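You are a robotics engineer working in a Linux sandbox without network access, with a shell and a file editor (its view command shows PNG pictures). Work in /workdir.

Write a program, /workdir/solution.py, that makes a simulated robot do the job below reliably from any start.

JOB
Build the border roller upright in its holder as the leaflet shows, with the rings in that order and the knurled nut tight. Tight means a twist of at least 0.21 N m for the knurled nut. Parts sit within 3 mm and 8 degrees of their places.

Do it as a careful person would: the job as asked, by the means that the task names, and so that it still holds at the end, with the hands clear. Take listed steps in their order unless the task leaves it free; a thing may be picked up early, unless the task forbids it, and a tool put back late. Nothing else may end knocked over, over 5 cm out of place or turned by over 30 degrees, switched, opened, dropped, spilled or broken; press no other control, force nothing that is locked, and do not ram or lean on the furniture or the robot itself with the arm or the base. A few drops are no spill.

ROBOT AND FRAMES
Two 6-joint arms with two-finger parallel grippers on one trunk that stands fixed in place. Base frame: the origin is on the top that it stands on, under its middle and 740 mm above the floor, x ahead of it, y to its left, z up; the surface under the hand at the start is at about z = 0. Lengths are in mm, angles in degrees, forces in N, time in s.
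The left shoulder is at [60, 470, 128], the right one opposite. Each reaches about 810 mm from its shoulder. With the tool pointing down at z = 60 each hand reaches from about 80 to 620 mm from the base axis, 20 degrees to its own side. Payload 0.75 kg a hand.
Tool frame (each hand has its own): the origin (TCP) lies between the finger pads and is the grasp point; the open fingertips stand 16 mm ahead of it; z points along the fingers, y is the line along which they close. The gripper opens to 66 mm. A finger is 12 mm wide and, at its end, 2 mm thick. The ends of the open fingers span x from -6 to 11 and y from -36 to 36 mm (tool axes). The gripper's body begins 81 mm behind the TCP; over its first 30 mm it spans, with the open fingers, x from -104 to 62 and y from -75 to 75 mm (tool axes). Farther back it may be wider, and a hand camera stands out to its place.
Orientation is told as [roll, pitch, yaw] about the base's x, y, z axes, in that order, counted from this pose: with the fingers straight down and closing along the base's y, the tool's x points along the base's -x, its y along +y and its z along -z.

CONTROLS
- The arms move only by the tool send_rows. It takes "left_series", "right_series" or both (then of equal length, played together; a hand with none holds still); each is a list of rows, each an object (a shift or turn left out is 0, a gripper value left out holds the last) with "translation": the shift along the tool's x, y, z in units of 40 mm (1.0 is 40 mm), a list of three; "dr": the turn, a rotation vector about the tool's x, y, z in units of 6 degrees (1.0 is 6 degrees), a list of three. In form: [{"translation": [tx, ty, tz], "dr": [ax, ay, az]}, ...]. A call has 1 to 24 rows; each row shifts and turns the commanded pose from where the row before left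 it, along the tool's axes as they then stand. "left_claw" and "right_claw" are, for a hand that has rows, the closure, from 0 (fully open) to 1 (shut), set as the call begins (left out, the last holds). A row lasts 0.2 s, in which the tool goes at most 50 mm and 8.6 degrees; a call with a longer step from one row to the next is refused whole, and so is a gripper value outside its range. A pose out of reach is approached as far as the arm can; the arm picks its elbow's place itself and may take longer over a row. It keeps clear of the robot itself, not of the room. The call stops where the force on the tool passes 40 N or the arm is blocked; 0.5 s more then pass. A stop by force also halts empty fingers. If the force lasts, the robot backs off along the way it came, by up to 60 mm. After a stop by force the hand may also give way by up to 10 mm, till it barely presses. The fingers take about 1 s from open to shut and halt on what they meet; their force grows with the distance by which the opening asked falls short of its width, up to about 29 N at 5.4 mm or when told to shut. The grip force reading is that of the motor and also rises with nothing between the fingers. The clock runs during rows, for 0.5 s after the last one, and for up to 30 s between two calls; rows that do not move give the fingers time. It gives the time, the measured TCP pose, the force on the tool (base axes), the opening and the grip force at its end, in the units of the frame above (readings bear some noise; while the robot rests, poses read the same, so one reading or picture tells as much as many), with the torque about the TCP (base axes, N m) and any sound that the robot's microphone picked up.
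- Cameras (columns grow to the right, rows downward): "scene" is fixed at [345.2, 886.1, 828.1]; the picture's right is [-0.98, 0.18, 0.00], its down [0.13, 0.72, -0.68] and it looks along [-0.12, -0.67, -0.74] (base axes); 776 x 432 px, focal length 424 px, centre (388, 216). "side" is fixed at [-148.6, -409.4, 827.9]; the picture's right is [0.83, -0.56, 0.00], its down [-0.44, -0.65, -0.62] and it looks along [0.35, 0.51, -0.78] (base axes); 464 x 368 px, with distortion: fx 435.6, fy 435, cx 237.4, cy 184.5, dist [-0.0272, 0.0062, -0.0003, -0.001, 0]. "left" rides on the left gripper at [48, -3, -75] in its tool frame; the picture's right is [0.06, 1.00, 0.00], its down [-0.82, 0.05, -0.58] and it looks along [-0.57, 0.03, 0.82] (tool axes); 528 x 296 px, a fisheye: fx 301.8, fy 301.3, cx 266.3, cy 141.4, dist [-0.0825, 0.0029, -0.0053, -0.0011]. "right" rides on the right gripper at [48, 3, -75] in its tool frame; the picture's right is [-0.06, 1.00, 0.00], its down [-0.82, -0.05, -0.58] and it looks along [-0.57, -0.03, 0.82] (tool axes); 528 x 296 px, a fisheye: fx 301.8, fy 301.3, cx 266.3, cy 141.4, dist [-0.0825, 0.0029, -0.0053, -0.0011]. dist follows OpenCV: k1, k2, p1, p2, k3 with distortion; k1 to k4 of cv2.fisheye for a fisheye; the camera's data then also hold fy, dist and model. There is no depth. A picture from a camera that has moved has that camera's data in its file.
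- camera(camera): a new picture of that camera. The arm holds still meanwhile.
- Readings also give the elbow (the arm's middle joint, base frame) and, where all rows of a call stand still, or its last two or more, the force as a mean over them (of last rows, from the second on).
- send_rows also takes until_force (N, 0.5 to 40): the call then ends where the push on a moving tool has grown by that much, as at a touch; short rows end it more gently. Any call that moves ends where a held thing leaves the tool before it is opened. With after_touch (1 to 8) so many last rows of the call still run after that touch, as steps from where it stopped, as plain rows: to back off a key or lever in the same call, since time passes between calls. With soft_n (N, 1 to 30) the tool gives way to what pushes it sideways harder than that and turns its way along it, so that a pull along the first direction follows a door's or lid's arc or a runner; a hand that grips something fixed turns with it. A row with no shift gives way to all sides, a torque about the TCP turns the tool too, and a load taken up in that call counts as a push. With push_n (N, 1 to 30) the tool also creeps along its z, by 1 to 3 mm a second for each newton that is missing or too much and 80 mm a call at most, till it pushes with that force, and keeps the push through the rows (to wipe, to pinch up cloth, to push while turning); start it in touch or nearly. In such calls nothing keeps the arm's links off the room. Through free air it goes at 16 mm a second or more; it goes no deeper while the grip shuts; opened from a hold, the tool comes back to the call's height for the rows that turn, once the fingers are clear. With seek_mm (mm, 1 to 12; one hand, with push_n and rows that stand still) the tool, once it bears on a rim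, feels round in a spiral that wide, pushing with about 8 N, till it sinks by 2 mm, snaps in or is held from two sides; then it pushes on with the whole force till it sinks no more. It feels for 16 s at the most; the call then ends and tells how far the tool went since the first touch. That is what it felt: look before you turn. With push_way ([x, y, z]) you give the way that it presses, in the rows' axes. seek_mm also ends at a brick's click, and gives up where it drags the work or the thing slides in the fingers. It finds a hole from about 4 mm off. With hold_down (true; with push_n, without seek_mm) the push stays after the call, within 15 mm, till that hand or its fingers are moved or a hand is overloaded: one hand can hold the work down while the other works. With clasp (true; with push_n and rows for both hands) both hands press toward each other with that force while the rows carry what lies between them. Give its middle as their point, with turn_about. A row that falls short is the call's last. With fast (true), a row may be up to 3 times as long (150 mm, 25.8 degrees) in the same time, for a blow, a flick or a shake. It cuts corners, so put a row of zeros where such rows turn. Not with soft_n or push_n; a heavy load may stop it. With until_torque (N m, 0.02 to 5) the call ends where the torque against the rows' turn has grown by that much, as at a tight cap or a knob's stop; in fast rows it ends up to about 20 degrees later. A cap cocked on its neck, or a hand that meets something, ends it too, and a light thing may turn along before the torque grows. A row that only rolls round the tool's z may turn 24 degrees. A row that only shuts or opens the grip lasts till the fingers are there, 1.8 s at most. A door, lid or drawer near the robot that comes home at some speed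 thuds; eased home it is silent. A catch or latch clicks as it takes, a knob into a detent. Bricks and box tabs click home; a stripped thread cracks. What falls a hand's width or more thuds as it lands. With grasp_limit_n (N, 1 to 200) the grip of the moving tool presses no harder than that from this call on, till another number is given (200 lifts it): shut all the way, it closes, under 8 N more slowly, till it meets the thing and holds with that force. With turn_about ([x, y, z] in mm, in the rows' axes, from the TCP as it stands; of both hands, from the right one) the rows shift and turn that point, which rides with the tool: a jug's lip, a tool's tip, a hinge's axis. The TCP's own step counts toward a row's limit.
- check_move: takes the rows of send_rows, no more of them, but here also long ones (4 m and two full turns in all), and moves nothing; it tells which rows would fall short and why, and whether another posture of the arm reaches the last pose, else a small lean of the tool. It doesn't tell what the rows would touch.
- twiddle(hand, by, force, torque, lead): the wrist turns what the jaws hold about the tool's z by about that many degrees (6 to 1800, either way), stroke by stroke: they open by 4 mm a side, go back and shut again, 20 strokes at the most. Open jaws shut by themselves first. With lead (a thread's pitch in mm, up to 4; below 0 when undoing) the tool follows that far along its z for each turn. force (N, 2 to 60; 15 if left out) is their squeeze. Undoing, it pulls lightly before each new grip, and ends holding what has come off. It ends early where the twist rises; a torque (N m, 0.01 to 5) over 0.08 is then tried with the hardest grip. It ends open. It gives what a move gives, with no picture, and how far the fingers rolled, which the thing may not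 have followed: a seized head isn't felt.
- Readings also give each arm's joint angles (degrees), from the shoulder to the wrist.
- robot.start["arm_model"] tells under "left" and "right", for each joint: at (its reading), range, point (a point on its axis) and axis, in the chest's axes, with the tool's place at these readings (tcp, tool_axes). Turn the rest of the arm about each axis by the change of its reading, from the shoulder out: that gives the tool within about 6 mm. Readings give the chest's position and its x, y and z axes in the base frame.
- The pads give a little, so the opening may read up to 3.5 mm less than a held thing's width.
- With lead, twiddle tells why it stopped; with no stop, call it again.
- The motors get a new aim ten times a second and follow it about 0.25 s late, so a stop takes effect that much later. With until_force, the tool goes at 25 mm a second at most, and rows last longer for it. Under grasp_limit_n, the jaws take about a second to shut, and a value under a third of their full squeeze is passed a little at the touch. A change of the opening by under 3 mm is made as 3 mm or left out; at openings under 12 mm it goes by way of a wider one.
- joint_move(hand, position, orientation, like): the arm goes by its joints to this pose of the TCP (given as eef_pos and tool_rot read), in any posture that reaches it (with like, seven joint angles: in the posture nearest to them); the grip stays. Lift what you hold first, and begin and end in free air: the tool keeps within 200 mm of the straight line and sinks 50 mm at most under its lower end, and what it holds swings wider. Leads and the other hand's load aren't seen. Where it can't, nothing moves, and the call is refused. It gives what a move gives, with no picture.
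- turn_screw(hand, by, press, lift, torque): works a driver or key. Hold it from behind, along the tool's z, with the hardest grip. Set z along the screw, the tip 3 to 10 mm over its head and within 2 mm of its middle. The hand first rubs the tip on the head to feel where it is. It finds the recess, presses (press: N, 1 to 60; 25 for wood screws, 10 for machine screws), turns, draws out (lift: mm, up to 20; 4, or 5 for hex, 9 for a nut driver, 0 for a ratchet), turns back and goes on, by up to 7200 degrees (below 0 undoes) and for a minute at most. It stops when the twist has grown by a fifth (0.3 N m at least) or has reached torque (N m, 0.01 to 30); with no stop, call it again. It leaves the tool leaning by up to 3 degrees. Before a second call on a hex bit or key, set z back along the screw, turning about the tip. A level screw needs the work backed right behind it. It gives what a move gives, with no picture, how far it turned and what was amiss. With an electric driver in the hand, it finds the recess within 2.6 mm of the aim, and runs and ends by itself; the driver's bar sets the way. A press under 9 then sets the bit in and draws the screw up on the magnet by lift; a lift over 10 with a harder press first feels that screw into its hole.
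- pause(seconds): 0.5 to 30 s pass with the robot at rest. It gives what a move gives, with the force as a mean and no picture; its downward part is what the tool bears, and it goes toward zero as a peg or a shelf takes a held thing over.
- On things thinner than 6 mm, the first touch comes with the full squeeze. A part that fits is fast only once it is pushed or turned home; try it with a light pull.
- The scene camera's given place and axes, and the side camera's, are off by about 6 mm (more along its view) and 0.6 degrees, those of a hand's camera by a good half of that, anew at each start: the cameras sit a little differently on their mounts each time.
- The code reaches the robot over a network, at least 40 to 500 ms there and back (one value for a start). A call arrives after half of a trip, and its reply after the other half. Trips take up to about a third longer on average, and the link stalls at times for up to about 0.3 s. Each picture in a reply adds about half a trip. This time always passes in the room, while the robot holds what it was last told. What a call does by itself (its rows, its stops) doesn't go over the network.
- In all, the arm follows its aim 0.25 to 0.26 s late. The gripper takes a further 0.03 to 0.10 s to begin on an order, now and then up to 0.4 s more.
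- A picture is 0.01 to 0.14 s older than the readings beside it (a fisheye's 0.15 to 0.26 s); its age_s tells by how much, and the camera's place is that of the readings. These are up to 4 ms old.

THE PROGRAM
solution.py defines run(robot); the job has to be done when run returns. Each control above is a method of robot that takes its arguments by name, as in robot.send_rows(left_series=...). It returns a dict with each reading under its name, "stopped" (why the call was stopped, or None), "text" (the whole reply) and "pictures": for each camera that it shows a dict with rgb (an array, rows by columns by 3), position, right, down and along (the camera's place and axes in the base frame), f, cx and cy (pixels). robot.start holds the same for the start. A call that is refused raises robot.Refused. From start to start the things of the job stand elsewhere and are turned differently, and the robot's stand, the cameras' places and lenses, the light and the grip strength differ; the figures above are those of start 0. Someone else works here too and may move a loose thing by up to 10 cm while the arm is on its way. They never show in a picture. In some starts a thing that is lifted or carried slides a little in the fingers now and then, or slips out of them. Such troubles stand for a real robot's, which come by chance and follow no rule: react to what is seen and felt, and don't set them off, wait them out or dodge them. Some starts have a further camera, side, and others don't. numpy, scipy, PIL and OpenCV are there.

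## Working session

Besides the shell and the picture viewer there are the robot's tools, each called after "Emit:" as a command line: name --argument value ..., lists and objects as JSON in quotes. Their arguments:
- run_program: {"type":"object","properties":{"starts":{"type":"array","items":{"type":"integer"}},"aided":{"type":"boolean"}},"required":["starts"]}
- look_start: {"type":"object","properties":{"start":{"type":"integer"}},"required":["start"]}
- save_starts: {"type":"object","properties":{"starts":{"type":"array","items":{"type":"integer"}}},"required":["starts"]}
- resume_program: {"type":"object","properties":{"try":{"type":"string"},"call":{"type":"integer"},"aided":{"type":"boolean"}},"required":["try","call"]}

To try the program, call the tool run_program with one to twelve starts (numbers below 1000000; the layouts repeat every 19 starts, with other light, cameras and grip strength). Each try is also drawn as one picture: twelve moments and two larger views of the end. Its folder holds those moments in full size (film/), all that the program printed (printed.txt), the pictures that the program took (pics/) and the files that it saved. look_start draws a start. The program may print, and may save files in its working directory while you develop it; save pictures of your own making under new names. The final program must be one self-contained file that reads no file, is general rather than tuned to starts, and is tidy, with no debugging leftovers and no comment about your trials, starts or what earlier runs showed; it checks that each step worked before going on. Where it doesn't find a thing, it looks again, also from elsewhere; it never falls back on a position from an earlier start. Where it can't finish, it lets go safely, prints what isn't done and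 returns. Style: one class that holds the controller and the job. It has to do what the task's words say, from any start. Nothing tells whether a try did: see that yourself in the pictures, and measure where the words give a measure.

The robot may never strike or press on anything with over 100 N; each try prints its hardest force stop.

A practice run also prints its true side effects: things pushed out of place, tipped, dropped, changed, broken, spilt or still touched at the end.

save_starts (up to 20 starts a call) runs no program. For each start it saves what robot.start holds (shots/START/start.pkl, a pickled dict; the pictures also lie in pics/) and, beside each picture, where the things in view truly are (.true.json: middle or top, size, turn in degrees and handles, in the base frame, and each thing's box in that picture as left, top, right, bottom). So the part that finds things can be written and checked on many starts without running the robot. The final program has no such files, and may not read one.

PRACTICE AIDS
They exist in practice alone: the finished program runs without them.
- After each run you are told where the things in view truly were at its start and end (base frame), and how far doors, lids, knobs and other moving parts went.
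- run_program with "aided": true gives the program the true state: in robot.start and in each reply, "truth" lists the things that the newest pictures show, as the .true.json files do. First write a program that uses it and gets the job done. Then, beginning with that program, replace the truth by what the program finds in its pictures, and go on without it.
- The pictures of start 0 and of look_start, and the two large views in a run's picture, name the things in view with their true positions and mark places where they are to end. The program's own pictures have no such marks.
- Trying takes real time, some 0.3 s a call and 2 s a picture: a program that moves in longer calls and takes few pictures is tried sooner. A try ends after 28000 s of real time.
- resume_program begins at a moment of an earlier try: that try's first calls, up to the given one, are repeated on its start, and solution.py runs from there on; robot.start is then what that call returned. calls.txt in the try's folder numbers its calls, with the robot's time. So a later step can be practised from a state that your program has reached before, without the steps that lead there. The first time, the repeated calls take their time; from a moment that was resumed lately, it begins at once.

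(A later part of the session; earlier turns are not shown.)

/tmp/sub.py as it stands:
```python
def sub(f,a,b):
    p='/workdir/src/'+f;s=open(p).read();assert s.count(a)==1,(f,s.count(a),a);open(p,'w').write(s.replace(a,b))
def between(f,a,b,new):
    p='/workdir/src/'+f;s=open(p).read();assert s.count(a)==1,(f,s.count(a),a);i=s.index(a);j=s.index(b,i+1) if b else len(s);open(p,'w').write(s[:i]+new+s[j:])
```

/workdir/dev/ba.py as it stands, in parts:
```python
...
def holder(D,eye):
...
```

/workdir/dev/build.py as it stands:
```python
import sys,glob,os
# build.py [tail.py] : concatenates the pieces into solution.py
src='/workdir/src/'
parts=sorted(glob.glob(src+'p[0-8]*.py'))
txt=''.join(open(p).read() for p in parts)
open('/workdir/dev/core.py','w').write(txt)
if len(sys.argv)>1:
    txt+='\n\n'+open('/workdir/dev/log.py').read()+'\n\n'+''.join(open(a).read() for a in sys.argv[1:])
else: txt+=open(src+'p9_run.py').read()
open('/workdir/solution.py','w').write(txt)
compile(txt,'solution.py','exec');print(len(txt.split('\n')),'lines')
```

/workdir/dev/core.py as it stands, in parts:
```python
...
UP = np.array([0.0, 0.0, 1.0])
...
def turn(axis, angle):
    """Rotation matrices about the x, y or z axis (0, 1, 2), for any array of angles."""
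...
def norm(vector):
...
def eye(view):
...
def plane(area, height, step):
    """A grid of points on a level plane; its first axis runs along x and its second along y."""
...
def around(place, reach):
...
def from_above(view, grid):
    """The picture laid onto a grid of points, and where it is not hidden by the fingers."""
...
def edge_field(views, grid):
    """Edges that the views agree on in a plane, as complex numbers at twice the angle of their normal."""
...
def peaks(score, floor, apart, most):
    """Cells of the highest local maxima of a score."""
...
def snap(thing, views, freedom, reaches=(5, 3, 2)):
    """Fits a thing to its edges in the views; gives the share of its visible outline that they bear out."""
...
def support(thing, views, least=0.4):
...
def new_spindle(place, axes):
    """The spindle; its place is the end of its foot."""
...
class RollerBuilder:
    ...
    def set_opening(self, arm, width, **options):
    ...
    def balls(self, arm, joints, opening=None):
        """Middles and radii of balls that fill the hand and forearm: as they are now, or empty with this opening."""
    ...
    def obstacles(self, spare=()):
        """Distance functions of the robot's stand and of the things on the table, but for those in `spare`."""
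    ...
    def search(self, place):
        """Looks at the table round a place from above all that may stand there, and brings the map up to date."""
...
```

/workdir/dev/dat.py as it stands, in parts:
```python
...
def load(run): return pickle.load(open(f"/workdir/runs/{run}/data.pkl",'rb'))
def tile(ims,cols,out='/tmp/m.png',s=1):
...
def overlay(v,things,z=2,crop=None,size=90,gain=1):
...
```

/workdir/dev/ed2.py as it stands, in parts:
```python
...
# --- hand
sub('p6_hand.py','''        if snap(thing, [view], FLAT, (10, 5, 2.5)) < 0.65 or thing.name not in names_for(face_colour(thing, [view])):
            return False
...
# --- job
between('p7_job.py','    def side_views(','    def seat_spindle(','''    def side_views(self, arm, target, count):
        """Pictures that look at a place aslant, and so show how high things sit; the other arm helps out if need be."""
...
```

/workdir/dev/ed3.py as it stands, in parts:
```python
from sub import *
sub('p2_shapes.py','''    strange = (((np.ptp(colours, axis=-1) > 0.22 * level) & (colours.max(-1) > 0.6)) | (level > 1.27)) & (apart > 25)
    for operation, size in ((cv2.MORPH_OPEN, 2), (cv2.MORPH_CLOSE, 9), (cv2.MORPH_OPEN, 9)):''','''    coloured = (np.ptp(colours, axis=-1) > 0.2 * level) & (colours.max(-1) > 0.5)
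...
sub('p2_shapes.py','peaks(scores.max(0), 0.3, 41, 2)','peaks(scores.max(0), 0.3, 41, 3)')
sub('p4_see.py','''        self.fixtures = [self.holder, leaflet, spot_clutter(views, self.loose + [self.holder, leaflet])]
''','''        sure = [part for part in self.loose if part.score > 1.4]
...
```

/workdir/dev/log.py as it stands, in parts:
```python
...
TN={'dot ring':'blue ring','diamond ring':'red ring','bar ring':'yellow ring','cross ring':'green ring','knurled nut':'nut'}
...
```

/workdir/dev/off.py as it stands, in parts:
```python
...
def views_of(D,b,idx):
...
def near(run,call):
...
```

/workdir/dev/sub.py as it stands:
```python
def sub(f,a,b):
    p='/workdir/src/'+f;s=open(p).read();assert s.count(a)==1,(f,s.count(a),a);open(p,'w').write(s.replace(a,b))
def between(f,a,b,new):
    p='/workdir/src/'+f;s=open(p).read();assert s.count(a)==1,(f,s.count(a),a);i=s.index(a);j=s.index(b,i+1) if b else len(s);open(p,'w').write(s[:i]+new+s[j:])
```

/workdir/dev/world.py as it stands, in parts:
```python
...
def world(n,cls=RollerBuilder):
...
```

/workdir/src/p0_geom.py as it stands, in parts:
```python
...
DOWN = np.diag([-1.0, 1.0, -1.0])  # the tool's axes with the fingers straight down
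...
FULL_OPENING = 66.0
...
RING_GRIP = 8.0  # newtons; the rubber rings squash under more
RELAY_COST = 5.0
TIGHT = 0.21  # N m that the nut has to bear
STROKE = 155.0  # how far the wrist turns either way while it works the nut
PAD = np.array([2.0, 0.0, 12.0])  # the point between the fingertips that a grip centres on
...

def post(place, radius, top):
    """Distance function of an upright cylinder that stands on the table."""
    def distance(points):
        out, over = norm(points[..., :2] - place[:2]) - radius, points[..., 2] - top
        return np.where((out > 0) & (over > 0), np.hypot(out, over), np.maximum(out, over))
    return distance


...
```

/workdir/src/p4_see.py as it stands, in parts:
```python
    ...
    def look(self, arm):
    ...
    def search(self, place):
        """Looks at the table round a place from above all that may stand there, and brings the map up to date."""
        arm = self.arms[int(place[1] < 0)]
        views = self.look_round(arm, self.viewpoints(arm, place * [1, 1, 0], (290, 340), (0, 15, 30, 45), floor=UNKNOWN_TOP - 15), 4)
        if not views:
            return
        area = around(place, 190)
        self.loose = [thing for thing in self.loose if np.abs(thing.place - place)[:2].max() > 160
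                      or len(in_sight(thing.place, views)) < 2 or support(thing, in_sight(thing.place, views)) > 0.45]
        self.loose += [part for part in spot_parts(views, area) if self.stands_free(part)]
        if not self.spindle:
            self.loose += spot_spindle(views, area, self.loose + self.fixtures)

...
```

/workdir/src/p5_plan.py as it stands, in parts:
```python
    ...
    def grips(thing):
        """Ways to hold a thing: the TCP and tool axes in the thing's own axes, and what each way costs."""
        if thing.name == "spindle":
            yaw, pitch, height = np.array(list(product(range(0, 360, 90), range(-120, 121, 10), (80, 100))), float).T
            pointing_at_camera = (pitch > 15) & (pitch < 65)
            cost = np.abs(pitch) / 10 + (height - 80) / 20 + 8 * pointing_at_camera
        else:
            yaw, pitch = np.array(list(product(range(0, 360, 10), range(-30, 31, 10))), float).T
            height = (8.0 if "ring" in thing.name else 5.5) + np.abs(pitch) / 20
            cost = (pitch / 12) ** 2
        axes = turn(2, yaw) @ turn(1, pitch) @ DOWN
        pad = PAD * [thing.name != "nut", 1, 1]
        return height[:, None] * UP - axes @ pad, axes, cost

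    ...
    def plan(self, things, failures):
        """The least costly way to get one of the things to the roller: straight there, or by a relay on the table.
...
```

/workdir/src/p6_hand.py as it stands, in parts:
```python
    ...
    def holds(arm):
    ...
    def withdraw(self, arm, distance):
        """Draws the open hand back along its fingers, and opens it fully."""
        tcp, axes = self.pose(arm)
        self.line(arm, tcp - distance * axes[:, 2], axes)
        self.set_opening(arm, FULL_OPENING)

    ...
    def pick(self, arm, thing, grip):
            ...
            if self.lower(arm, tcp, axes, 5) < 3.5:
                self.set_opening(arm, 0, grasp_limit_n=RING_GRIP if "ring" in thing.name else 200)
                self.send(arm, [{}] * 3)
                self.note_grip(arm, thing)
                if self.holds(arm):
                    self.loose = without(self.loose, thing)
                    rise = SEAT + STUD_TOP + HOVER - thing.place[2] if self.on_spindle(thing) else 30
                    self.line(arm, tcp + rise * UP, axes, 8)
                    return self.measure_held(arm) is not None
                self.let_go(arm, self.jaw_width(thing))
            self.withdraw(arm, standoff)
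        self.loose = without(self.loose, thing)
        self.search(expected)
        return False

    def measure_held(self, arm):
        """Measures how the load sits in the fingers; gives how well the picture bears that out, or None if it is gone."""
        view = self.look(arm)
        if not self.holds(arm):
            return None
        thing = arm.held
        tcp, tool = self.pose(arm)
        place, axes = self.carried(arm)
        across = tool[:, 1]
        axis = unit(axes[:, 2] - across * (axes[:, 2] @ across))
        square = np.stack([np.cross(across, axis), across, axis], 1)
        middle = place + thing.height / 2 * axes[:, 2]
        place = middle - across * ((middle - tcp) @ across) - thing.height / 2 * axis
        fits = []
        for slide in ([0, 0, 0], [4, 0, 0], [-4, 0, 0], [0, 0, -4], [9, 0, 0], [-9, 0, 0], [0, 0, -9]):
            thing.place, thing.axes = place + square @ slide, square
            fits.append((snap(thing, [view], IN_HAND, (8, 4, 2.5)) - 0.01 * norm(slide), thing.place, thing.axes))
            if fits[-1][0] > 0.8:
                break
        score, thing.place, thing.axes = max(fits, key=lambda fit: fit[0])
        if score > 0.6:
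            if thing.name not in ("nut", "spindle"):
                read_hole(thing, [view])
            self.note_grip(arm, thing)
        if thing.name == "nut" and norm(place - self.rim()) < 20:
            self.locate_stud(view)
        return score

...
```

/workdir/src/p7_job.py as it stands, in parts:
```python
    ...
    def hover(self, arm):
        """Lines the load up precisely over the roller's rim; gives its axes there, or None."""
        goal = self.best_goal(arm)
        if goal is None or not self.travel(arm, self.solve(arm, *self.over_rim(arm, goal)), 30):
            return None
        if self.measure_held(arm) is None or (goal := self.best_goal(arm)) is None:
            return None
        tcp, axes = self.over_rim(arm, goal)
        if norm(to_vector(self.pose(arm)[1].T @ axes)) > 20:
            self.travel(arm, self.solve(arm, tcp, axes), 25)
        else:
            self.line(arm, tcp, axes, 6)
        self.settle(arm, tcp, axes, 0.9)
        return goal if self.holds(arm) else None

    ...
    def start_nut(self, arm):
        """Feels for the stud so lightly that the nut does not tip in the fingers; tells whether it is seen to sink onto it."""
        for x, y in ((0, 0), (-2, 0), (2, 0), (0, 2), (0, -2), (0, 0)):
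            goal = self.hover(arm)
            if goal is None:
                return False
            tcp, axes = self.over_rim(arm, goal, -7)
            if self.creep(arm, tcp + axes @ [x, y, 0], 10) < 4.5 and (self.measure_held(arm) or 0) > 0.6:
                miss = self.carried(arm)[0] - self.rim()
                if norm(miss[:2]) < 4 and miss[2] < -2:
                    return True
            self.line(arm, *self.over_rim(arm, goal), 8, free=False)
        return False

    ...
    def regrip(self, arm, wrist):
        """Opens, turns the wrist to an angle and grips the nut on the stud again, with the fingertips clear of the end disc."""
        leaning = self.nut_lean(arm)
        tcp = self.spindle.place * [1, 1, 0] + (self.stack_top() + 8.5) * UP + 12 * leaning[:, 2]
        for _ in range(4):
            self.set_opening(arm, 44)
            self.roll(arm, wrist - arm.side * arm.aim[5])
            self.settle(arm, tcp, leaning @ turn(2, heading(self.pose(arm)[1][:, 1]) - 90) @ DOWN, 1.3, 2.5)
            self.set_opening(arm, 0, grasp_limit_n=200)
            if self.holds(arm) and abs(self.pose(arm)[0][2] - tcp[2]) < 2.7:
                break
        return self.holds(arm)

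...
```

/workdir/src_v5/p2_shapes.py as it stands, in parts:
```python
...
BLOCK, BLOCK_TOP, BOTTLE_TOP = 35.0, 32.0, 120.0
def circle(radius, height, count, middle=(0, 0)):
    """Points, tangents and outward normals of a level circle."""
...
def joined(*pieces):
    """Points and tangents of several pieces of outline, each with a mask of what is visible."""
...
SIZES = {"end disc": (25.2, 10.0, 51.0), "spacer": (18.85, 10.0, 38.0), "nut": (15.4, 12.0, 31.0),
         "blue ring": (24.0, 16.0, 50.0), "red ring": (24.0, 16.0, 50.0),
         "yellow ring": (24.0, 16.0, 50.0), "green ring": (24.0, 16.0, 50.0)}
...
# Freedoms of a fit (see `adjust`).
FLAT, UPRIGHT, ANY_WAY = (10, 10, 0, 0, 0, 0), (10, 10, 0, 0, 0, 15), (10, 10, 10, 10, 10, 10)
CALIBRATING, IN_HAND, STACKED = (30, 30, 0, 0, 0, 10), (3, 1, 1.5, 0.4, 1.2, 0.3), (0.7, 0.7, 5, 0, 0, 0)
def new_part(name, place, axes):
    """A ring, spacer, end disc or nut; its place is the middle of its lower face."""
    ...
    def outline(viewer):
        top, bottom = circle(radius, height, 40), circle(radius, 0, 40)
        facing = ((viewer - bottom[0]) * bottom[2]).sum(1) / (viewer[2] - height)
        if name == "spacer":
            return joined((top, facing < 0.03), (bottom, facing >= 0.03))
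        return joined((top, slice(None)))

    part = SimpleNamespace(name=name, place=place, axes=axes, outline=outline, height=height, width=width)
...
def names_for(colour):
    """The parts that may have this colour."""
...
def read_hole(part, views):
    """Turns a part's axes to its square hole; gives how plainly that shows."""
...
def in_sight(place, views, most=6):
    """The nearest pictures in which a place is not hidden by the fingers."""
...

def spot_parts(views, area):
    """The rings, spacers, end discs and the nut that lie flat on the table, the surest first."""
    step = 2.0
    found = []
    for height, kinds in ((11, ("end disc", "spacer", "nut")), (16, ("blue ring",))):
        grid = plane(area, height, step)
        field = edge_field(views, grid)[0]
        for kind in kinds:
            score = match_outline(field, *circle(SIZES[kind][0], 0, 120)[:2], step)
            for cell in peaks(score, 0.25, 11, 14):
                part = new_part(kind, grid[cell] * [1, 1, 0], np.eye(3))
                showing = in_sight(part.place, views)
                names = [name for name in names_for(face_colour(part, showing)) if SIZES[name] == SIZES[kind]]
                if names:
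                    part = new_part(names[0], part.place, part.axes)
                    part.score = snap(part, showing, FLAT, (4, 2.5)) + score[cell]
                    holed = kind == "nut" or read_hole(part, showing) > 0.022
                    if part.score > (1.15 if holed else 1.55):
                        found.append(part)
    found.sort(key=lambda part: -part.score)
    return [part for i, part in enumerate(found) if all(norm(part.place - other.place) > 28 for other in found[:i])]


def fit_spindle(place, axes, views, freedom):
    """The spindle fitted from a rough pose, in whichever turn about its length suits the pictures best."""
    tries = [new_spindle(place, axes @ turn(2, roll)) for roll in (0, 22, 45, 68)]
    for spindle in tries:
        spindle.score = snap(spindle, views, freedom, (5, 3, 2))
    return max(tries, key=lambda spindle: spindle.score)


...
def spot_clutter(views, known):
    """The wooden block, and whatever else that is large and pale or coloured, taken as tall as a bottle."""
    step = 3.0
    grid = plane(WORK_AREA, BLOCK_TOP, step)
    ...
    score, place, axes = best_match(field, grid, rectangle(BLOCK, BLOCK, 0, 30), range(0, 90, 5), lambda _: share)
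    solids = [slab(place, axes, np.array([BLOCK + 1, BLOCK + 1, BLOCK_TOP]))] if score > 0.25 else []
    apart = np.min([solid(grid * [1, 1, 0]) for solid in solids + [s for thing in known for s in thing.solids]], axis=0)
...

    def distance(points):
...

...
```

```bash
cd /workdir/dev; cat dat.py world.py; cat > /tmp/b.py <<'EOF'
import sys;sys.path.insert(0,'/workdir/dev')
from off import *
ims=[]
for run,idx in (('026_start53',[82,83,84,85,86,87]),('026_start49',[75,76,77]),('026_start50',[39,40,41])):
    D=load(run)
    for i in idx: ims.append(D['shots'][i]['pic']['rgb'])
rows=[np.hstack(ims[i:i+3]) for i in range(0,12,3)]
cv2.imwrite('/tmp/o.png',np.vstack(rows)[...,::-1])
EOF
python3 /tmp/b.py; sed -n '/DROP yellow/,$p' ../runs/026_start53/notes.txt | grep -v truth | cut -c1-150 | head -30
```

```text
from core import *
import pickle,glob
from PIL import Image
np.set_printoptions(precision=2,suppress=True,linewidth=200)
def load(run): return pickle.load(open(f"/workdir/runs/{run}/data.pkl",'rb'))
def tile(ims,cols,out='/tmp/m.png',s=1):
    h=max(i.shape[0] for i in ims);w=max(i.shape[1] for i in ims);W=np.zeros((h*((len(ims)+cols-1)//cols),w*cols,3),np.uint8)
    for k,i in enumerate(ims):
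        if i.ndim==2: i=np.stack([i]*3,-1)
        W[k//cols*h:k//cols*h+i.shape[0],k%cols*w:k%cols*w+i.shape[1]]=np.clip(i,0,255)
    if s!=1: W=cv2.resize(W,None,fx=s,fy=s,interpolation=cv2.INTER_AREA if s<1 else cv2.INTER_CUBIC)
    Image.fromarray(W).save(out)
import time,json
class View(SimpleNamespace):
    __eq__=object.__eq__;__hash__=object.__hash__
def rebuild(run):
    D=load(run);b=RollerBuilder(SimpleNamespace(start=D['start']));A={a.name:a for a in b.arms}
    V=[View(arm=A[s['hand']],read=s['read'],opening=s['now'][s['hand']+'_opening'],rgb=s['pic']['rgb'],tag=s['tag']) for s in D['shots']]
    for a in b.arms: b.learn_sight(a,[v for v in V if v.arm is a and v.tag=='survey'])
    for v in V: b.develop(v)
    return D,b,V
def overlay(v,things,z=2,crop=None,size=90,gain=1):
    im=np.clip(v.rgb*float(gain),0,255).astype(np.uint8)
    if crop is not None:
        c=np.round(project(v,np.array(crop,float))).astype(int);o=c-size;im=cv2.getRectSubPix(im,(2*size+1,2*size+1),(float(c[0]),float(c[1])))
    else: o=np.zeros(2)
    im=cv2.resize(im,None,fx=z,fy=z,interpolation=cv2.INTER_CUBIC)
    for t in things:
        P,_=t.outline((eye(v)[0]-t.place)@t.axes)
        for u in project(v,P@t.axes.T+t.place):
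            if np.abs(u).max()<2000: cv2.circle(im,tuple(np.round(((u-o+.5)*z-.5)*16).astype(int)),12,(255,0,0),-1,cv2.LINE_AA,4)
    return im[::-1,::-1]
NAMES={'dot ring':'blue ring','diamond ring':'red ring','bar ring':'yellow ring','cross ring':'green ring','knurled nut':'nut'}
def cal(run):
    import os
    D,b,V=rebuild(run);f=f'/tmp/cal_{run}.pkl'
    if os.path.exists(f):
        fits,p,R=pickle.load(open(f,'rb'));b.holder=new_holder(p,R)
        for a,x in zip(b.arms,fits): a.fit=x
    else:
        assert b.find_holder([v for v in V if v.tag=='survey']);assert b.calibrate(V);pickle.dump(([a.fit for a in b.arms],b.holder.place,b.holder.axes),open(f,'wb'))
    T=D['truth'];blk=[t for t in T if t['name']=='spindle block'][0];h=np.array(blk['centre'])*[1,1,0]-[80,150,0]
    for t in T:
        t['name']=NAMES.get(t['name'],t['name']);t['p']=b.holder.axes@(np.array(t['centre'])-h)+b.holder.place;t['y']=t['yaw']+heading(b.holder.axes[:,0])
    return D,b,V,T
from dat import *
def truth(n):
    T={}
    for f in glob.glob(f'/workdir/shots/{n}/pics/*.true.json'):
        for t in json.load(open(f))['things']: T[(t['name'],tuple(t['centre']))]=t
    return list(T.values())
def world(n,cls=RollerBuilder):
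    st=pickle.load(open(f'/workdir/shots/{n}/start.pkl','rb'));b=cls(SimpleNamespace(start=st));T=truth(n)
    blk=[t for t in T if t['name']=='spindle block'][0];h=np.array(blk['centre'])*[1,1,0]-[80,150,0]
    b.holder=new_holder(h,np.eye(3));lf=[t for t in T if t['name']=='leaflet'][0]
    axes=turn(2,lf['yaw']+90);sl=axes@turn(1,30);place=np.array(lf['centre'])*[1,1,0]-axes@[76,0,0]
    leaf=SimpleNamespace(place=place,axes=sl,solids=[slab(place+sl@[60,0,150],sl,np.array([64,216,156])),slab(place+axes@[120,0,20],axes,np.array([90,216,20]))])
    cl=SimpleNamespace(solids=[slab(np.array(blk['centre'])*[1,1,0],np.eye(3),np.array([36,36,32]))]+[post(np.array(t['centre']),45,120) for t in T if 'bottle' in t['name']])
    b.fixtures=[b.holder,leaf,cl]
    for t in T:
        nm=NAMES.get(t['name'],t['name'])
        if nm in SIZES: b.loose.append(new_part(nm,np.array(t['centre'])*[1,1,0.],turn(2,t['yaw'])))
        if nm=='spindle' and t['tilt']<10: b.loose.append(new_spindle(np.array(t['centre'])*[1,1,0.],turn(2,t['yaw'])))
    for a in b.arms: a.read=a.aim=PARKED.copy()
    return b,T
def stack_all(b):
    b.loose=[t for t in b.loose if t.name=='nut'];b.spindle=new_spindle(b.holder.place+SEAT*UP,np.eye(3));b.fixtures.append(b.spindle)
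    for n in LEAFLET_ORDER: b.stack.append(new_part(n,b.holder.place+b.stack_top()*UP,np.eye(3)))
if __name__=='__main__':
    for n in range(19):
        b,T=world(n);k=len(b.loose);stack_all(b)
        if not b.loose: print(n,'no nut');continue
        nut=b.loose[0];out=[]
        for a in b.arms:
            g=b.grips(nut);m=lean(g[1][...,2])<1;g=(g[0][m],g[1][m])
            j=b.solve(a,b.holder.place+178*UP,DOWN)
            out+=[a.name,'pick %.1f'%b.table_cost(a,nut,g,nut.place,nut.axes).min(),'roll %.1f'%b.roller_cost(a,nut,g,np.eye(3)).min(),'elbow %.0f'%j[2]]
        print(n,k,b.holder.place[:2],nut.place[:2],*out)
[418|82]     DROP yellow ring [249.6  47.7 202.1] holder [230.9  51.    0. ]
[419|82]     !! send_rows None heard: thud
[422|82]    travel FAILED left [ 66.   21.3  61.6   0.4  96.5 -53.9] [ 67.8  19.   71.6   0.7  89.2 -51.9]
[422|82]   hover False [ 66.   21.3  61.6   0.4  96.5 -53.9]
[450|90]    height_over_stack None views 8 TRUE-EST [128. 232. -85.] dyaw 6 tilt 90/0.0
[465|94]    search [249.3  48.1 209.5] (end disc,nut,green ring,spacer)
[465|94]   check_stack False
[465|94]  thread False
[479|98]  search [190. 110.   0.] (end disc,nut,green ring,spacer)
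[494|102]  search [ 190. -110.    0.] (end disc,nut,green ring,spacer)
[507|106]  search [430. 110.   0.] (end disc,nut,green ring,spacer,nut)
[524|110]  search [ 430. -110.    0.] (end disc,nut,green ring,spacer,nut)
[539|114]  search [190. 330.   0.] (end disc,nut,green ring,spacer,nut)
[553|118]  search [430. 330.   0.] (end disc,nut,green ring,spacer)
[568|122]  search [ 190. -330.    0.] (end disc,nut,green ring,spacer)
[582|126]  search [ 430. -330.    0.] (end disc,nut,green ring,spacer)
[597|130]  search [190. 560.   0.] (end disc,nut,green ring,spacer)
[612|134]  search [430. 560.   0.] (end disc,nut,green ring,spacer)
[627|138]  search [ 190. -560.    0.] (end disc,nut,green ring,spacer)
[642|142]  search [ 430. -560.    0.] (end disc,nut,green ring,spacer)
[644|142] real 1251.54 cpu 46.14
```

View /tmp/o.png

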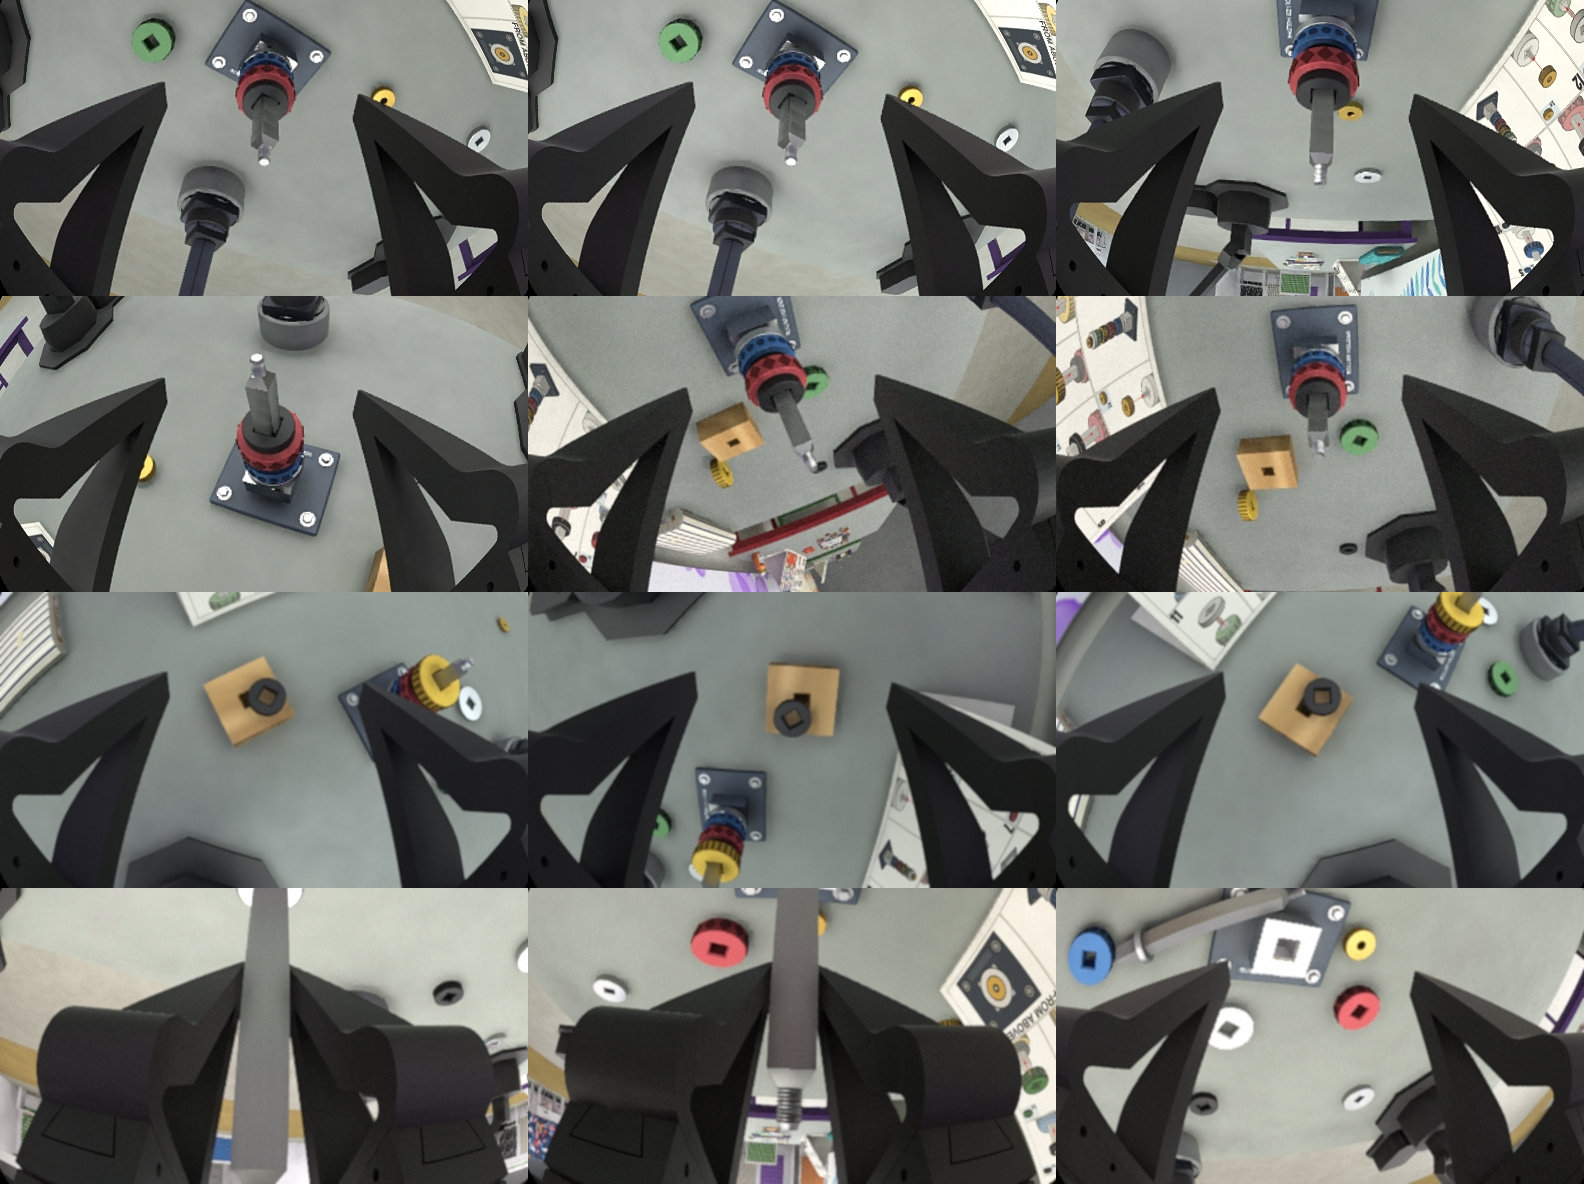

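```bash
cd /workdir; cat > /tmp/c.py <<'EOF'
import re,glob,numpy as np
n=0
for f in sorted(glob.glob('/workdir/runs/02[46]_start*/notes.txt')+glob.glob('/workdir/runs/01[78]_start*/notes.txt')):
    name=None
    for l in open(f):
        if '=====' in l: name=l.split('===== ')[1].strip()
        m=re.search(r'measure_held True (\S+)? ?(\S+)? ?moved \[(.*?)\] tilt \[(.*?)\](.*)',l)
        if m:
            n+=1
            mv=np.array(m.group(3).split(),float);t=np.array(m.group(4).split(),float)
            sc=float(m.group(1)) if m.group(2) else 1
            if np.linalg.norm(mv)>5.5 or (abs(t[1])>6 and name!='spindle' and abs(t[2])<10) or sc<0.65: print(f.split('/')[3],l[:9],name,sc,mv,t,m.group(5)[:60])
print(n)
EOF
python3 /tmp/c.py
```

```text
017_start27 [335|74]  spacer 1 [ 0.2 -6.5 -0.8] [ 16.6  -1.2 -86.2]  TRUE-EST [-0.3 -0.  -0.6] dyaw 0 tilt 0/1.9
018_start25 [146|40]  spindle 1 [-6.4 -2.9 -4.5] [-0.  -1.6 -1.2]  TRUE-EST [-0.1  0.2 -6.2] dyaw -21 tilt 89/89.8
018_start31 [144|40]  spindle 1 [11.3 -0.7  2.6] [0.  1.2 0. ]  TRUE-EST [10.4  7.1 -2.7] dyaw 1 tilt 1/0.9
018_start31 [147|41]  spindle 1 [-4.  -4.5 -1.2] [ 1.3 -1.4  0.8]  TRUE-EST [-3.  -2.2  1.8] dyaw 0 tilt 1/2.3
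018_start31 [180|45]  end disc 1 [0.7 5.9 0.2] [-0.3 -1.3 88.5]  TRUE-EST [-0.1 -0.2  1.1] dyaw 1 tilt 1/1.0
018_start32 [297|61]  spacer 1 [-0.   6.2  0.6] [ 0.7  0.4 89.3]  TRUE-EST [0.1 1.  0.5] dyaw 0 tilt 0/1.0
018_start33 [324|66]  spacer 1 [-0.   6.8 -1.2] [-0. -1. -2.]  TRUE-EST [-2.4  1.  -0.9] dyaw 0 tilt 2/0.6
024_start38 [318|65]  spacer 0.89 [-0.5  0.1  5.6] [ 0.1 -0.5 -0.4]  
024_start38 [499|91]  nut 0.81 [-1.  -5.2 -1.9] [  1.5  -0.7 -79.3]  
024_start43 [146|40]  spindle 0.58 [6.6 2.7 2.5] [-0.9  2.3  0.2]  
024_start43 [149|41]  spindle 0.57 [4.8 2.2 7.2] [-0.9  3.8  0.2]  
024_start43 [163|42]  spindle 0.63 [ 5.   0.1 11.3] [-0.1  3.2  0.3]  
024_start45 [450|83]  nut 0.96 [ 0.1 -6.3 -1.5] [ 1.000e-01  3.000e-01 -1.091e+02]  
026_start48 [535|98]  nut 0.92 [ 2.3  1.6 -5.1] [  1.1  -4.7 -19.9]  TRUE-EST [ 1.9  1.7 -4.7] dyaw 32 tilt 0/4.8
026_start50 [151|41]  spindle 0.35 [-1.6  0.9  1.7] [-0.2 -1.7 -0. ]  TRUE-EST [ -1.2  10.5 -27.8] dyaw -0 tilt 16/0.6
026_start53 [343|74]  red ring 0.84 [-0.4 -0.   7.9] [-0.6 -0.4  2.1]  TRUE-EST [ 1.6 -0.2 -0.7] dyaw -1 tilt 0/0.5
705
```

```bash
cd /workdir; cp -r src src_v6; cd dev; cat > /tmp/e.py <<'EOF'
import sys;sys.path.insert(0,'/workdir/dev')
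from sub import *
sub('p5_plan.py','''range(-120, 121, 10), (80, 100))), float).T
            pointing_at_camera = (pitch > 15) & (pitch < 65)
            cost = np.abs(pitch) / 10 + (height - 80) / 20 + 8 * pointing_at_camera
''','''range(-120, 121, 10), (55, 80, 100))), float).T
            pointing_at_camera = (pitch > 15) & (pitch < 65)
            cost = np.abs(pitch) / 10 + np.abs(height - 80) / 20 + 8 * pointing_at_camera
            cost[(height < 80) & (np.abs(pitch) < 65)] = np.inf  # the tip would meet the palm
''')
EOF
cat > x6.py <<'EOF'
from world import *
rng=np.random.default_rng(0);bad=n=rel=0
for k in range(19):
    b,T=world(k);b.loose=[t for t in b.loose if t.name!='spindle'];out=[]
    for j in range(6):
        while 1:
            c=b.holder.place+np.r_[rng.uniform(-150,150,2),0];ax=turn(2,rng.uniform(0,360))@turn(1,94)
            s=new_spindle(c+12*UP-78*ax[:,2],ax);pts=s.place+s.balls[:,:3]@ax.T
            if min(o(pts).min() for o in b.obstacles())>9 and c[0]>60: break
        b.loose.append(s);w=b.plan([s],[]);b.loose.pop();n+=1;bad+=not np.isfinite(w.cost);rel+=bool(w.relay)
        out.append('%.0f%s'%(w.cost,'r'*bool(w.relay)))
    print(k,out,flush=True)
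print(n,bad,rel)
EOF
python3 build.py; python3 x6.py | tail -1;  python3 /tmp/e.py; python3 build.py; python3 x6.py
```

```text
1678 lines
114 11 0
1679 lines
0 ['10', '8', '10', '6', '9', '6']
1 ['6', '7', '8', '8', '8', '7']
2 ['9', '6', '7', '10', '8', '7']
3 ['7', 'inf', '11', '7', '9', '10']
4 ['11', '5', '7', '9', '7', '5']
5 ['7', '6', '6', '7', '8', 'inf']
6 ['9', '9', '8', '7', '8', '6']
7 ['7', '7', '5', '7', '7', '7']
8 ['6', '6', '6', '12', '11', '8']
9 ['5', 'inf', '8', '11', '12', '7']
10 ['10', '7', '6', '7', '6', '6']
11 ['9', '8', '9', '9', '14r', '16']
12 ['6', '7', '6', '5', '8', '14']
13 ['11', '7', '6', '11', '10', '6']
14 ['8', '7', 'inf', '5', '6', '7']
15 ['11', '9', '8', '13', '13', '7']
16 ['5', '8', '11', '7', '7', '9']
17 ['6', '9', '6', '6', '7', '12']
18 ['10', '7', '8', '7', '8', 'inf']
114 5 1
```

```bash
cd /workdir/dev; cat > /tmp/e.py <<'EOF'
import sys;sys.path.insert(0,'/workdir/dev')
from sub import *
between('p5_plan.py','''            yaw, pitch, height = np.array(list(product(range(0, 360, 90)''','''        axes = turn(2, yaw) @ turn(1, pitch) @ DOWN''','''            ways = np.array(list(product(range(0, 360, 90), range(-120, 121, 10), (55, 80, 100))), float)
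            yaw, pitch, height = ways[(ways[:, 2] > 55) | (np.abs(ways[:, 1]) > 65)].T  # else the tip meets the palm
            pointing_at_camera = (pitch > 15) & (pitch < 65)
            cost = np.abs(pitch) / 10 + np.abs(height - 80) / 20 + 8 * pointing_at_camera
        else:
            yaw, pitch = np.array(list(product(range(0, 360, 10), range(-40, 41, 10))), float).T
            height = (8.0 if "ring" in thing.name else 5.5) + np.abs(pitch) / 20
            cost = (pitch / 12) ** 2
''')
# A: full opening
sub('p7_job.py','self.set_opening(arm, 44)','self.set_opening(arm, FULL_OPENING)')
# C: scores
sub('p6_hand.py','return self.measure_held(arm) is not None','return self.measure_held(arm) > SEEN')
sub('p6_hand.py','''gives how well the picture bears that out, or None if it is gone."""
        view = self.look(arm)
        if not self.holds(arm):
            return None''','''gives how well the picture bears that out, 0 if it is gone."""
        view = self.look(arm)
        if not self.holds(arm):
            return 0.0''')
sub('p6_hand.py','''for slide in ([0, 0, 0], [4, 0, 0], [-4, 0, 0], [0, 0, -4], [9, 0, 0], [-9, 0, 0], [0, 0, -9]):
            thing.place, thing.axes = place + square @ slide, square
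            fits.append((snap(thing, [view], IN_HAND, (8, 4, 2.5)) - 0.01 * norm(slide), thing.place, thing.axes))''','''for x, z in ((0, 0), (4, 0), (-4, 0), (0, -4), (9, 0), (-9, 0), (0, -9), (0, 9), (0, -18), (0, -27)):
            thing.place, thing.axes = place + square @ [x, 0, z], square
            fits.append((snap(thing, [view], IN_HAND, (8, 4, 2.5)) - 0.01 * np.hypot(x, z), thing.place, thing.axes))''')
sub('p7_job.py','if self.measure_held(arm) is None or (goal','if self.measure_held(arm) < SEEN or (goal')
sub('p7_job.py','(self.measure_held(arm) or 0) > 0.6','self.measure_held(arm) > 0.6')
sub('p0_geom.py','''RELAY_COST = 5.0
''','''RELAY_COST = 5.0
SEEN = 0.45  # the least share of a thing's outline that a picture has to bear out
''')
sub('p4_see.py','support(thing, in_sight(thing.place, views)) > 0.45]','support(thing, in_sight(thing.place, views)) > SEEN]')
# E: block
sub('p2_shapes.py','''def spot_parts(views, area):
    """The rings, spacers, end discs and the nut that lie flat on the table, the surest first."""''','''def spot_parts(views, area, floor=0.0):
    """The rings, spacers, end discs and the nut that lie flat on the table or a higher floor, the surest first."""''')
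sub('p2_shapes.py','''        grid = plane(area, height, step)
        field = edge_field(views, grid)[0]
        for kind in kinds:''','''        grid = plane(area, floor + height, step)
        field = edge_field(views, grid)[0]
        for kind in kinds:''')
sub('p2_shapes.py','part = new_part(kind, grid[cell] * [1, 1, 0], np.eye(3))','part = new_part(kind, grid[cell] - height * UP, np.eye(3))')
sub('p2_shapes.py','np.array([BLOCK + 1, BLOCK + 1, BLOCK_TOP]))] if','np.array([BLOCK + 1, BLOCK + 1, BLOCK_TOP - 2]))] if')
sub('p2_shapes.py','''        top, bottom = circle(radius, height, 40), circle(radius, 0, 40)
        facing = ((viewer - bottom[0]) * bottom[2]).sum(1) / (viewer[2] - height)
        if name == "spacer":
            return joined((top, facing < 0.03), (bottom, facing >= 0.03))
        return joined((top, slice(None)))
''','''        near, far = (circle(radius, level, 40) for level in sorted((0, height), key=lambda level: abs(viewer[2] - level)))
        if name != "spacer":
            return near[:2]
        facing = ((viewer - far[0]) * far[2]).sum(1) > 0.03 * abs(viewer[2] - height)
        return joined((near, ~facing), (far, facing))
''')
sub('p2_shapes.py','''def fit_spindle(place''','''def spot_tipped(name, views, area, taken):
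    """A list of the part of this name that stands on its edge or leans on something, or an empty one."""
    radius, height, _ = SIZES[name]
    grid = plane(area, radius, 3.0)
    _, colours, weights = edge_field(views, grid)
    strange = norm(colours - 1) * (weights > 0) * (distance_to(taken, grid * [1, 1, 0]) > 8)
    cells = [cell for cell in peaks(cv2.blur(strange, (7, 7)), 0.25, 15, 12) if name in names_for(colours[cell])]
    found = []
    for cell, tilt, yaw in product(cells[:3], (30, 60, 90), range(0, 360, 30)):
        axes = turn(2, yaw) @ turn(1, tilt)
        part = new_part(name, grid[cell] * [1, 1, 0] + (radius * -axes[2, 0] + height / 2 * axes[2, 2]) * UP
                        - height / 2 * axes[:, 2], axes)
        showing = in_sight(grid[cell], views)
        part.score = snap(part, showing, ANY_WAY, (7, 4, 2.5))
        found.append(part)
    return found


def fit_spindle(place''')
sub('p0_geom.py','''def post(place''','''def distance_to(things, points):
    return np.min([solid(points) for thing in things for solid in thing.solids], axis=0)


def post(place''')
EOF
python3 /tmp/e.py; python3 build.py
cat > x7.py <<'EOF'
from off import *
import sys
def T(D,k,name): return [(np.array(t['centre']),t['tilt']) for t in D['shots'][k]['truth'] if TN.get(t['name'],t['name'])==name]
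ims=[]
for run,name,k,call,place in (('026_start53','yellow ring',114,553,(430,330)),('026_start53','yellow ring',110,539,(190,330)),('026_start53','yellow ring',102,507,(430,110)),('026_start53','blue ring',55,257,(290,400))):
    D,b=near(run,call);V=views_of(D,b,range(k,k+4));t0=time.time()
    F=spot_tipped(name,V,around(np.array(place),190),[t for t in b.loose if t.name!=name]+b.fixtures+b.stack)
    F.sort(key=lambda p:-p.score)
    print(run,name,T(D,k+3,name),'%.1fs'%(time.time()-t0),len(F))
    for p in F[:6]: print('   %.2f'%p.score,p.place+p.height/2*p.axes[:,2],p.axes[:,2],len(in_sight(p.place,V)),'%.2f'%read_hole(p,in_sight(p.place,V)))
    if F: ims+=[overlay(v,F[:1],3,F[0].place,40) for v in V]
tile(ims,4)
EOF
python3 x7.py
```

```text
1702 lines
026_start53 yellow ring [(array([358., 282.,  25.]), 90)] 1.6s 36
   0.47 [360.7 296.2  24.1] [-0.9  0.4 -0. ] 4 0.13
   0.46 [361.8 296.9  22.3] [-0.8 -0.4  0.4] 4 0.11
   0.46 [360.6 296.6  24.3] [ 0.9 -0.3  0. ] 4 0.12
   0.46 [358.4 298.5  18.7] [0.7 0.3 0.6] 4 0.13
   0.46 [359.4 298.7  23.7] [ 0.7 -0.4  0.5] 4 0.09
   0.45 [359.6 298.2  21.2] [ 0.  -0.8  0.5] 4 0.04
026_start53 yellow ring [(array([358., 282.,  25.]), 90)] 1.6s 72
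   0.85 [360.3 303.1  27.7] [0.8 0.5 0.4] 1 0.23
   0.80 [358.5 303.1  21.6] [0.8 0.1 0.5] 1 0.41
   0.80 [359.3 297.8  14.4] [0.5 0.8 0.4] 2 0.31
   0.80 [360.6 299.8  18.5] [1.  0.  0.1] 1 0.27
   0.80 [360.5 299.4  18.4] [-1.  -0.  -0.1] 1 0.12
   0.78 [367.7 297.7  17.8] [-0.6 -0.7  0.3] 1 0.11
026_start53 yellow ring [(array([358., 282.,  25.]), 90)] 1.7s 72
   0.70 [274.8 -78.7   5.9] [ 0.3 -0.4  0.8] 1 0.18
   0.67 [364.  279.7  16.9] [-0.8 -0.3  0.4] 3 0.52
   0.65 [359.9 269.2  20.4] [ 0.8 -0.   0.5] 2 0.23
   0.64 [369.4 276.9   1.7] [-0.5 -0.6  0.6] 3 0.16
   0.63 [369.7 273.7  17.2] [-0.7 -0.5  0.6] 3 0.25
   0.62 [274.2 -80.   19.1] [ 0.3  0.9 -0.3] 1 0.08
026_start53 blue ring [(array([285., 466.,  18.]), 156)] 0.6s 36
   1.00 [291.2 459.1   3.2] [-0.  -0.1  1. ] 1 0.30
   1.00 [291.2 459.1   3.2] [-0.  -0.1  1. ] 1 0.30
   1.00 [292.4 462.8   4.8] [-0.2 -0.6  0.7] 1 0.30
   1.00 [292.4 462.9   4.6] [-0.2 -0.6  0.7] 1 0.29
   1.00 [292.3 462.9   4.6] [-0.2 -0.6  0.7] 1 0.30
   1.00 [292.3 462.8   4.9] [-0.2 -0.6  0.7] 1 0.29
```

View /tmp/m.png

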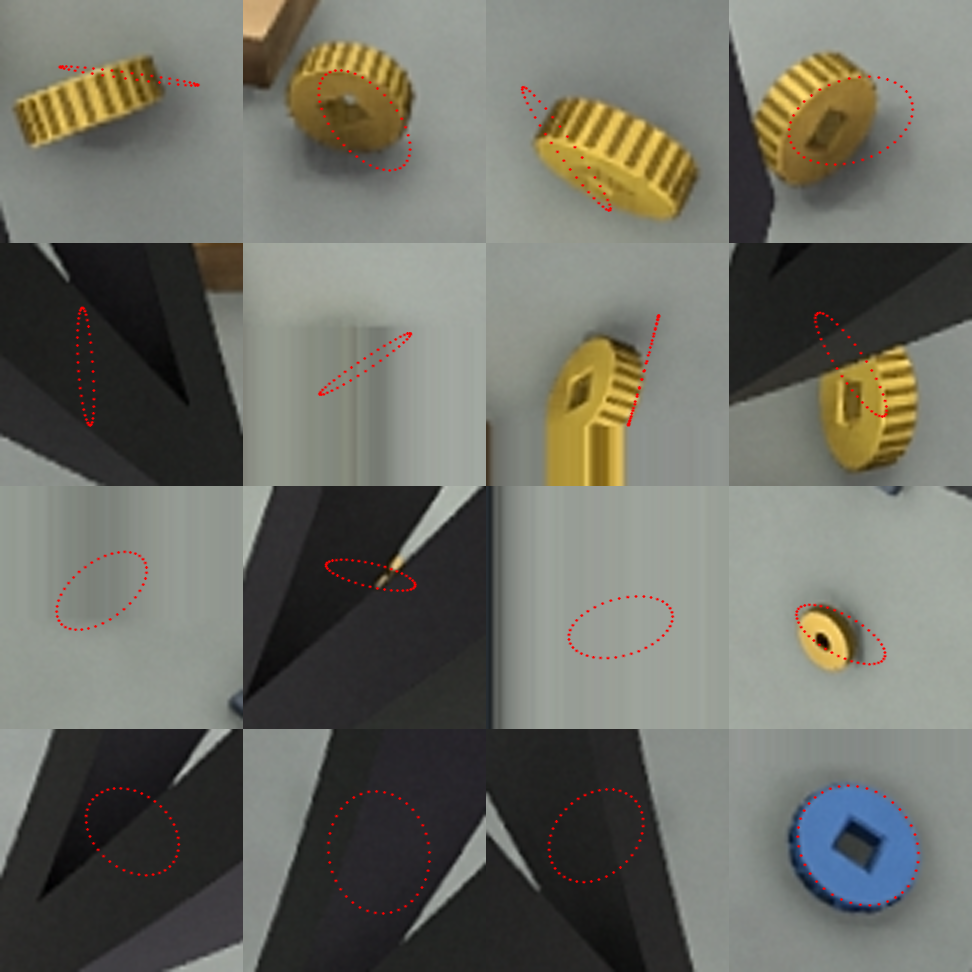

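```bash
cd /workdir; sed -n '/DROP blue/,/===== spacer/p' runs/026_start53/notes.txt | cut -c1-170
```

```text
[237|55]     DROP blue ring [290.6 251.7 136.2] holder [230.9  51.    0. ]
[238|55]     !! send_rows None heard: thud
[241|55]    travel FAILED left [ 43.2  -5.9 110.8   0.4  74.9  56.2] [67.2 19.4 70.5  1.3 90.8 67.7]
[241|55]   hover False [ 43.2  -5.9 110.8   0.4  74.9  56.2]
[257|59]    search [291.2 251.  136.6] (yellow ring,end disc,red ring,nut,green ring,spacer,spacer,spacer)
[257|59]       truth ((dot ring,[285. 466.  18.],156))
[257|59]   check_stack False
[257|59]  thread False
[272|63]  search [190. 330.   0.] (yellow ring,end disc,red ring,nut,green ring,spacer,spacer,spacer,blue ring)
[272|63]     truth ((dot ring,[285. 466.  18.],156))
[272|63]  plan [290.3 456.8   0. ] 0.27 0.3s left lean 0.00 relay None
[275|64]   confirm True 1.00 [0.4 0.6 0. ] TRUE-EST [-4.8  9.6 10. ] dyaw 44 tilt 156/0.0
[278|64]   settle 1 [-1.1  0.7 -1.5]
[279|64]   lower 1 z 20.00 [-0.2 -0.2  0.7] F [0.3 0.3 5. ]
[284|65]   measure_held True 1.00 47.80 moved [-1.2 -0.7  0.2] tilt [ 0.2 -0.7 -0.1] TRUE-EST [0.5 0.2 0.8] dyaw 0 tilt 180/1.1
[284|65]  pick True
[288|66]    measure_held True 0.77 47.80 moved [ 1.4 -0.3 -1.2] tilt [-0.4 -1.8 -0.1] TRUE-EST [-0.8 -1.4 -0.7] dyaw 0 tilt 179/1.6
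[289|66]    settle 0 [0.4 0.1 1.2]
[289|66]   hover True [ 68.9  20.1  69.4  -1.8  91.6 -51.4]
[290|66]    lower 1 z 176.89 [ 0.2  0.3 -0.1] F [ 0.2 -1.2  4.1]
[291|66]    lower 1 z 162.89 [0.2 0.9 0.1] F [ 0.8 -0.6  5. ]
[292|66]    lower 1 z 152.89 [0.6 0.4 0.1] F [ 1.1 -1.1  4.6]
[292|66]   lowest_reach 74.00
[293|66]   lower 1 z 92.89 [0.4 0.7 0.7] F [ 1.9 -2.3  8.6]
[299|67]    height_over_stack 0.94 views 1 TRUE-EST [-0.7  0.3 -0.9] dyaw -1 tilt 180/0.0
[299|67]   check_stack True
[299|67]  thread True
[299|67] ===== spacer
```

```bash
cd /workdir/dev; cat > /tmp/e.py <<'EOF'
import sys;sys.path.insert(0,'/workdir/dev')
from sub import *
between('p2_shapes.py','def spot_tipped','def fit_spindle','''def spot_on_edge(name, views, area, taken):
    """A list of the part of this name that stands on its edge, clear of the things in `taken`, or an empty one."""
    step = 2.0
    _, height, width = SIZES[name]
    grid = plane(area, width / 2, step)
    images, seen = (np.array(column) for column in zip(*(from_above(view, grid) for view in views)))
    filled = (~seen | (norm(images - 1) > 0.3)).all(0) & (seen.sum(0) > 2) & (distance_to(taken, grid) > 6)
    count, labels = cv2.connectedComponents(filled.astype(np.uint8))
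    found = []
    for blob in (labels == label for label in range(1, count)):
        if 0.5 < blob.sum() * step ** 2 / (width * height) < 4 and name in names_for(np.median(images[seen & blob], axis=0)):
            middle = grid[blob].mean(0)
            for axes in turn(2, np.arange(0, 180, 15)) @ turn(1, 90):
                part = new_part(name, middle - height / 2 * axes[:, 2], axes)
                part.score = snap(part, in_sight(middle, views), ON_EDGE)
                found.append(part)
    return found


''')
sub('p2_shapes.py','FLAT, UPRIGHT, ANY_WAY = (10, 10, 0, 0, 0, 0), (10, 10, 0, 0, 0, 15), (10, 10, 10, 10, 10, 10)','FLAT, UPRIGHT, ON_EDGE, ANY_WAY = (10, 10, 0, 0, 0, 0), (10, 10, 0, 0, 0, 15), (1, 10, 10, 15, 0, 0), (10,) * 6')
EOF
python3 /tmp/e.py; python3 build.py; sed -i 's/spot_tipped/spot_on_edge/; s/F\[:6\]/F[:12:2]/' x7.py; python3 x7.py
```

```text
1703 lines
026_start53 yellow ring [(array([358., 282.,  25.]), 90)] 0.5s 12
   0.89 [359.  283.7  25. ] [1.  0.1 0. ] 4 0.14
   0.53 [360.  285.8  23.9] [0.7 0.7 0. ] 4 0.15
   0.49 [363.5 283.3  25.2] [-0.9  0.3  0. ] 4 0.09
   0.45 [360.6 283.2  25.7] [-0.7  0.7  0. ] 4 0.11
   0.41 [364.3 285.   24.3] [-0.4  0.9  0. ] 4 0.03
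   0.39 [365.3 282.8  25.5] [-0.  1.  0.] 4 0.01
026_start53 yellow ring [(array([358., 282.,  25.]), 90)] 0.5s 12
   0.44 [291.4 240.8  23.7] [-0.  1.  0.] 4 0.01
   0.39 [292.8 239.   21.6] [-0.3  0.9  0. ] 4 0.01
   0.34 [294.3 238.8  22.8] [-0.3  1.   0. ] 3 0.00
   0.32 [291.2 244.   25.7] [-1.   0.3  0. ] 4 0.02
   0.31 [291.7 244.6  27. ] [-0.9  0.3  0. ] 4 0.02
   0.29 [293.  243.   24.5] [0.8 0.5 0. ] 4 0.00
026_start53 yellow ring [(array([358., 282.,  25.]), 90)] 0.0s 0
026_start53 blue ring [(array([285., 466.,  18.]), 156)] 0.1s 0
```

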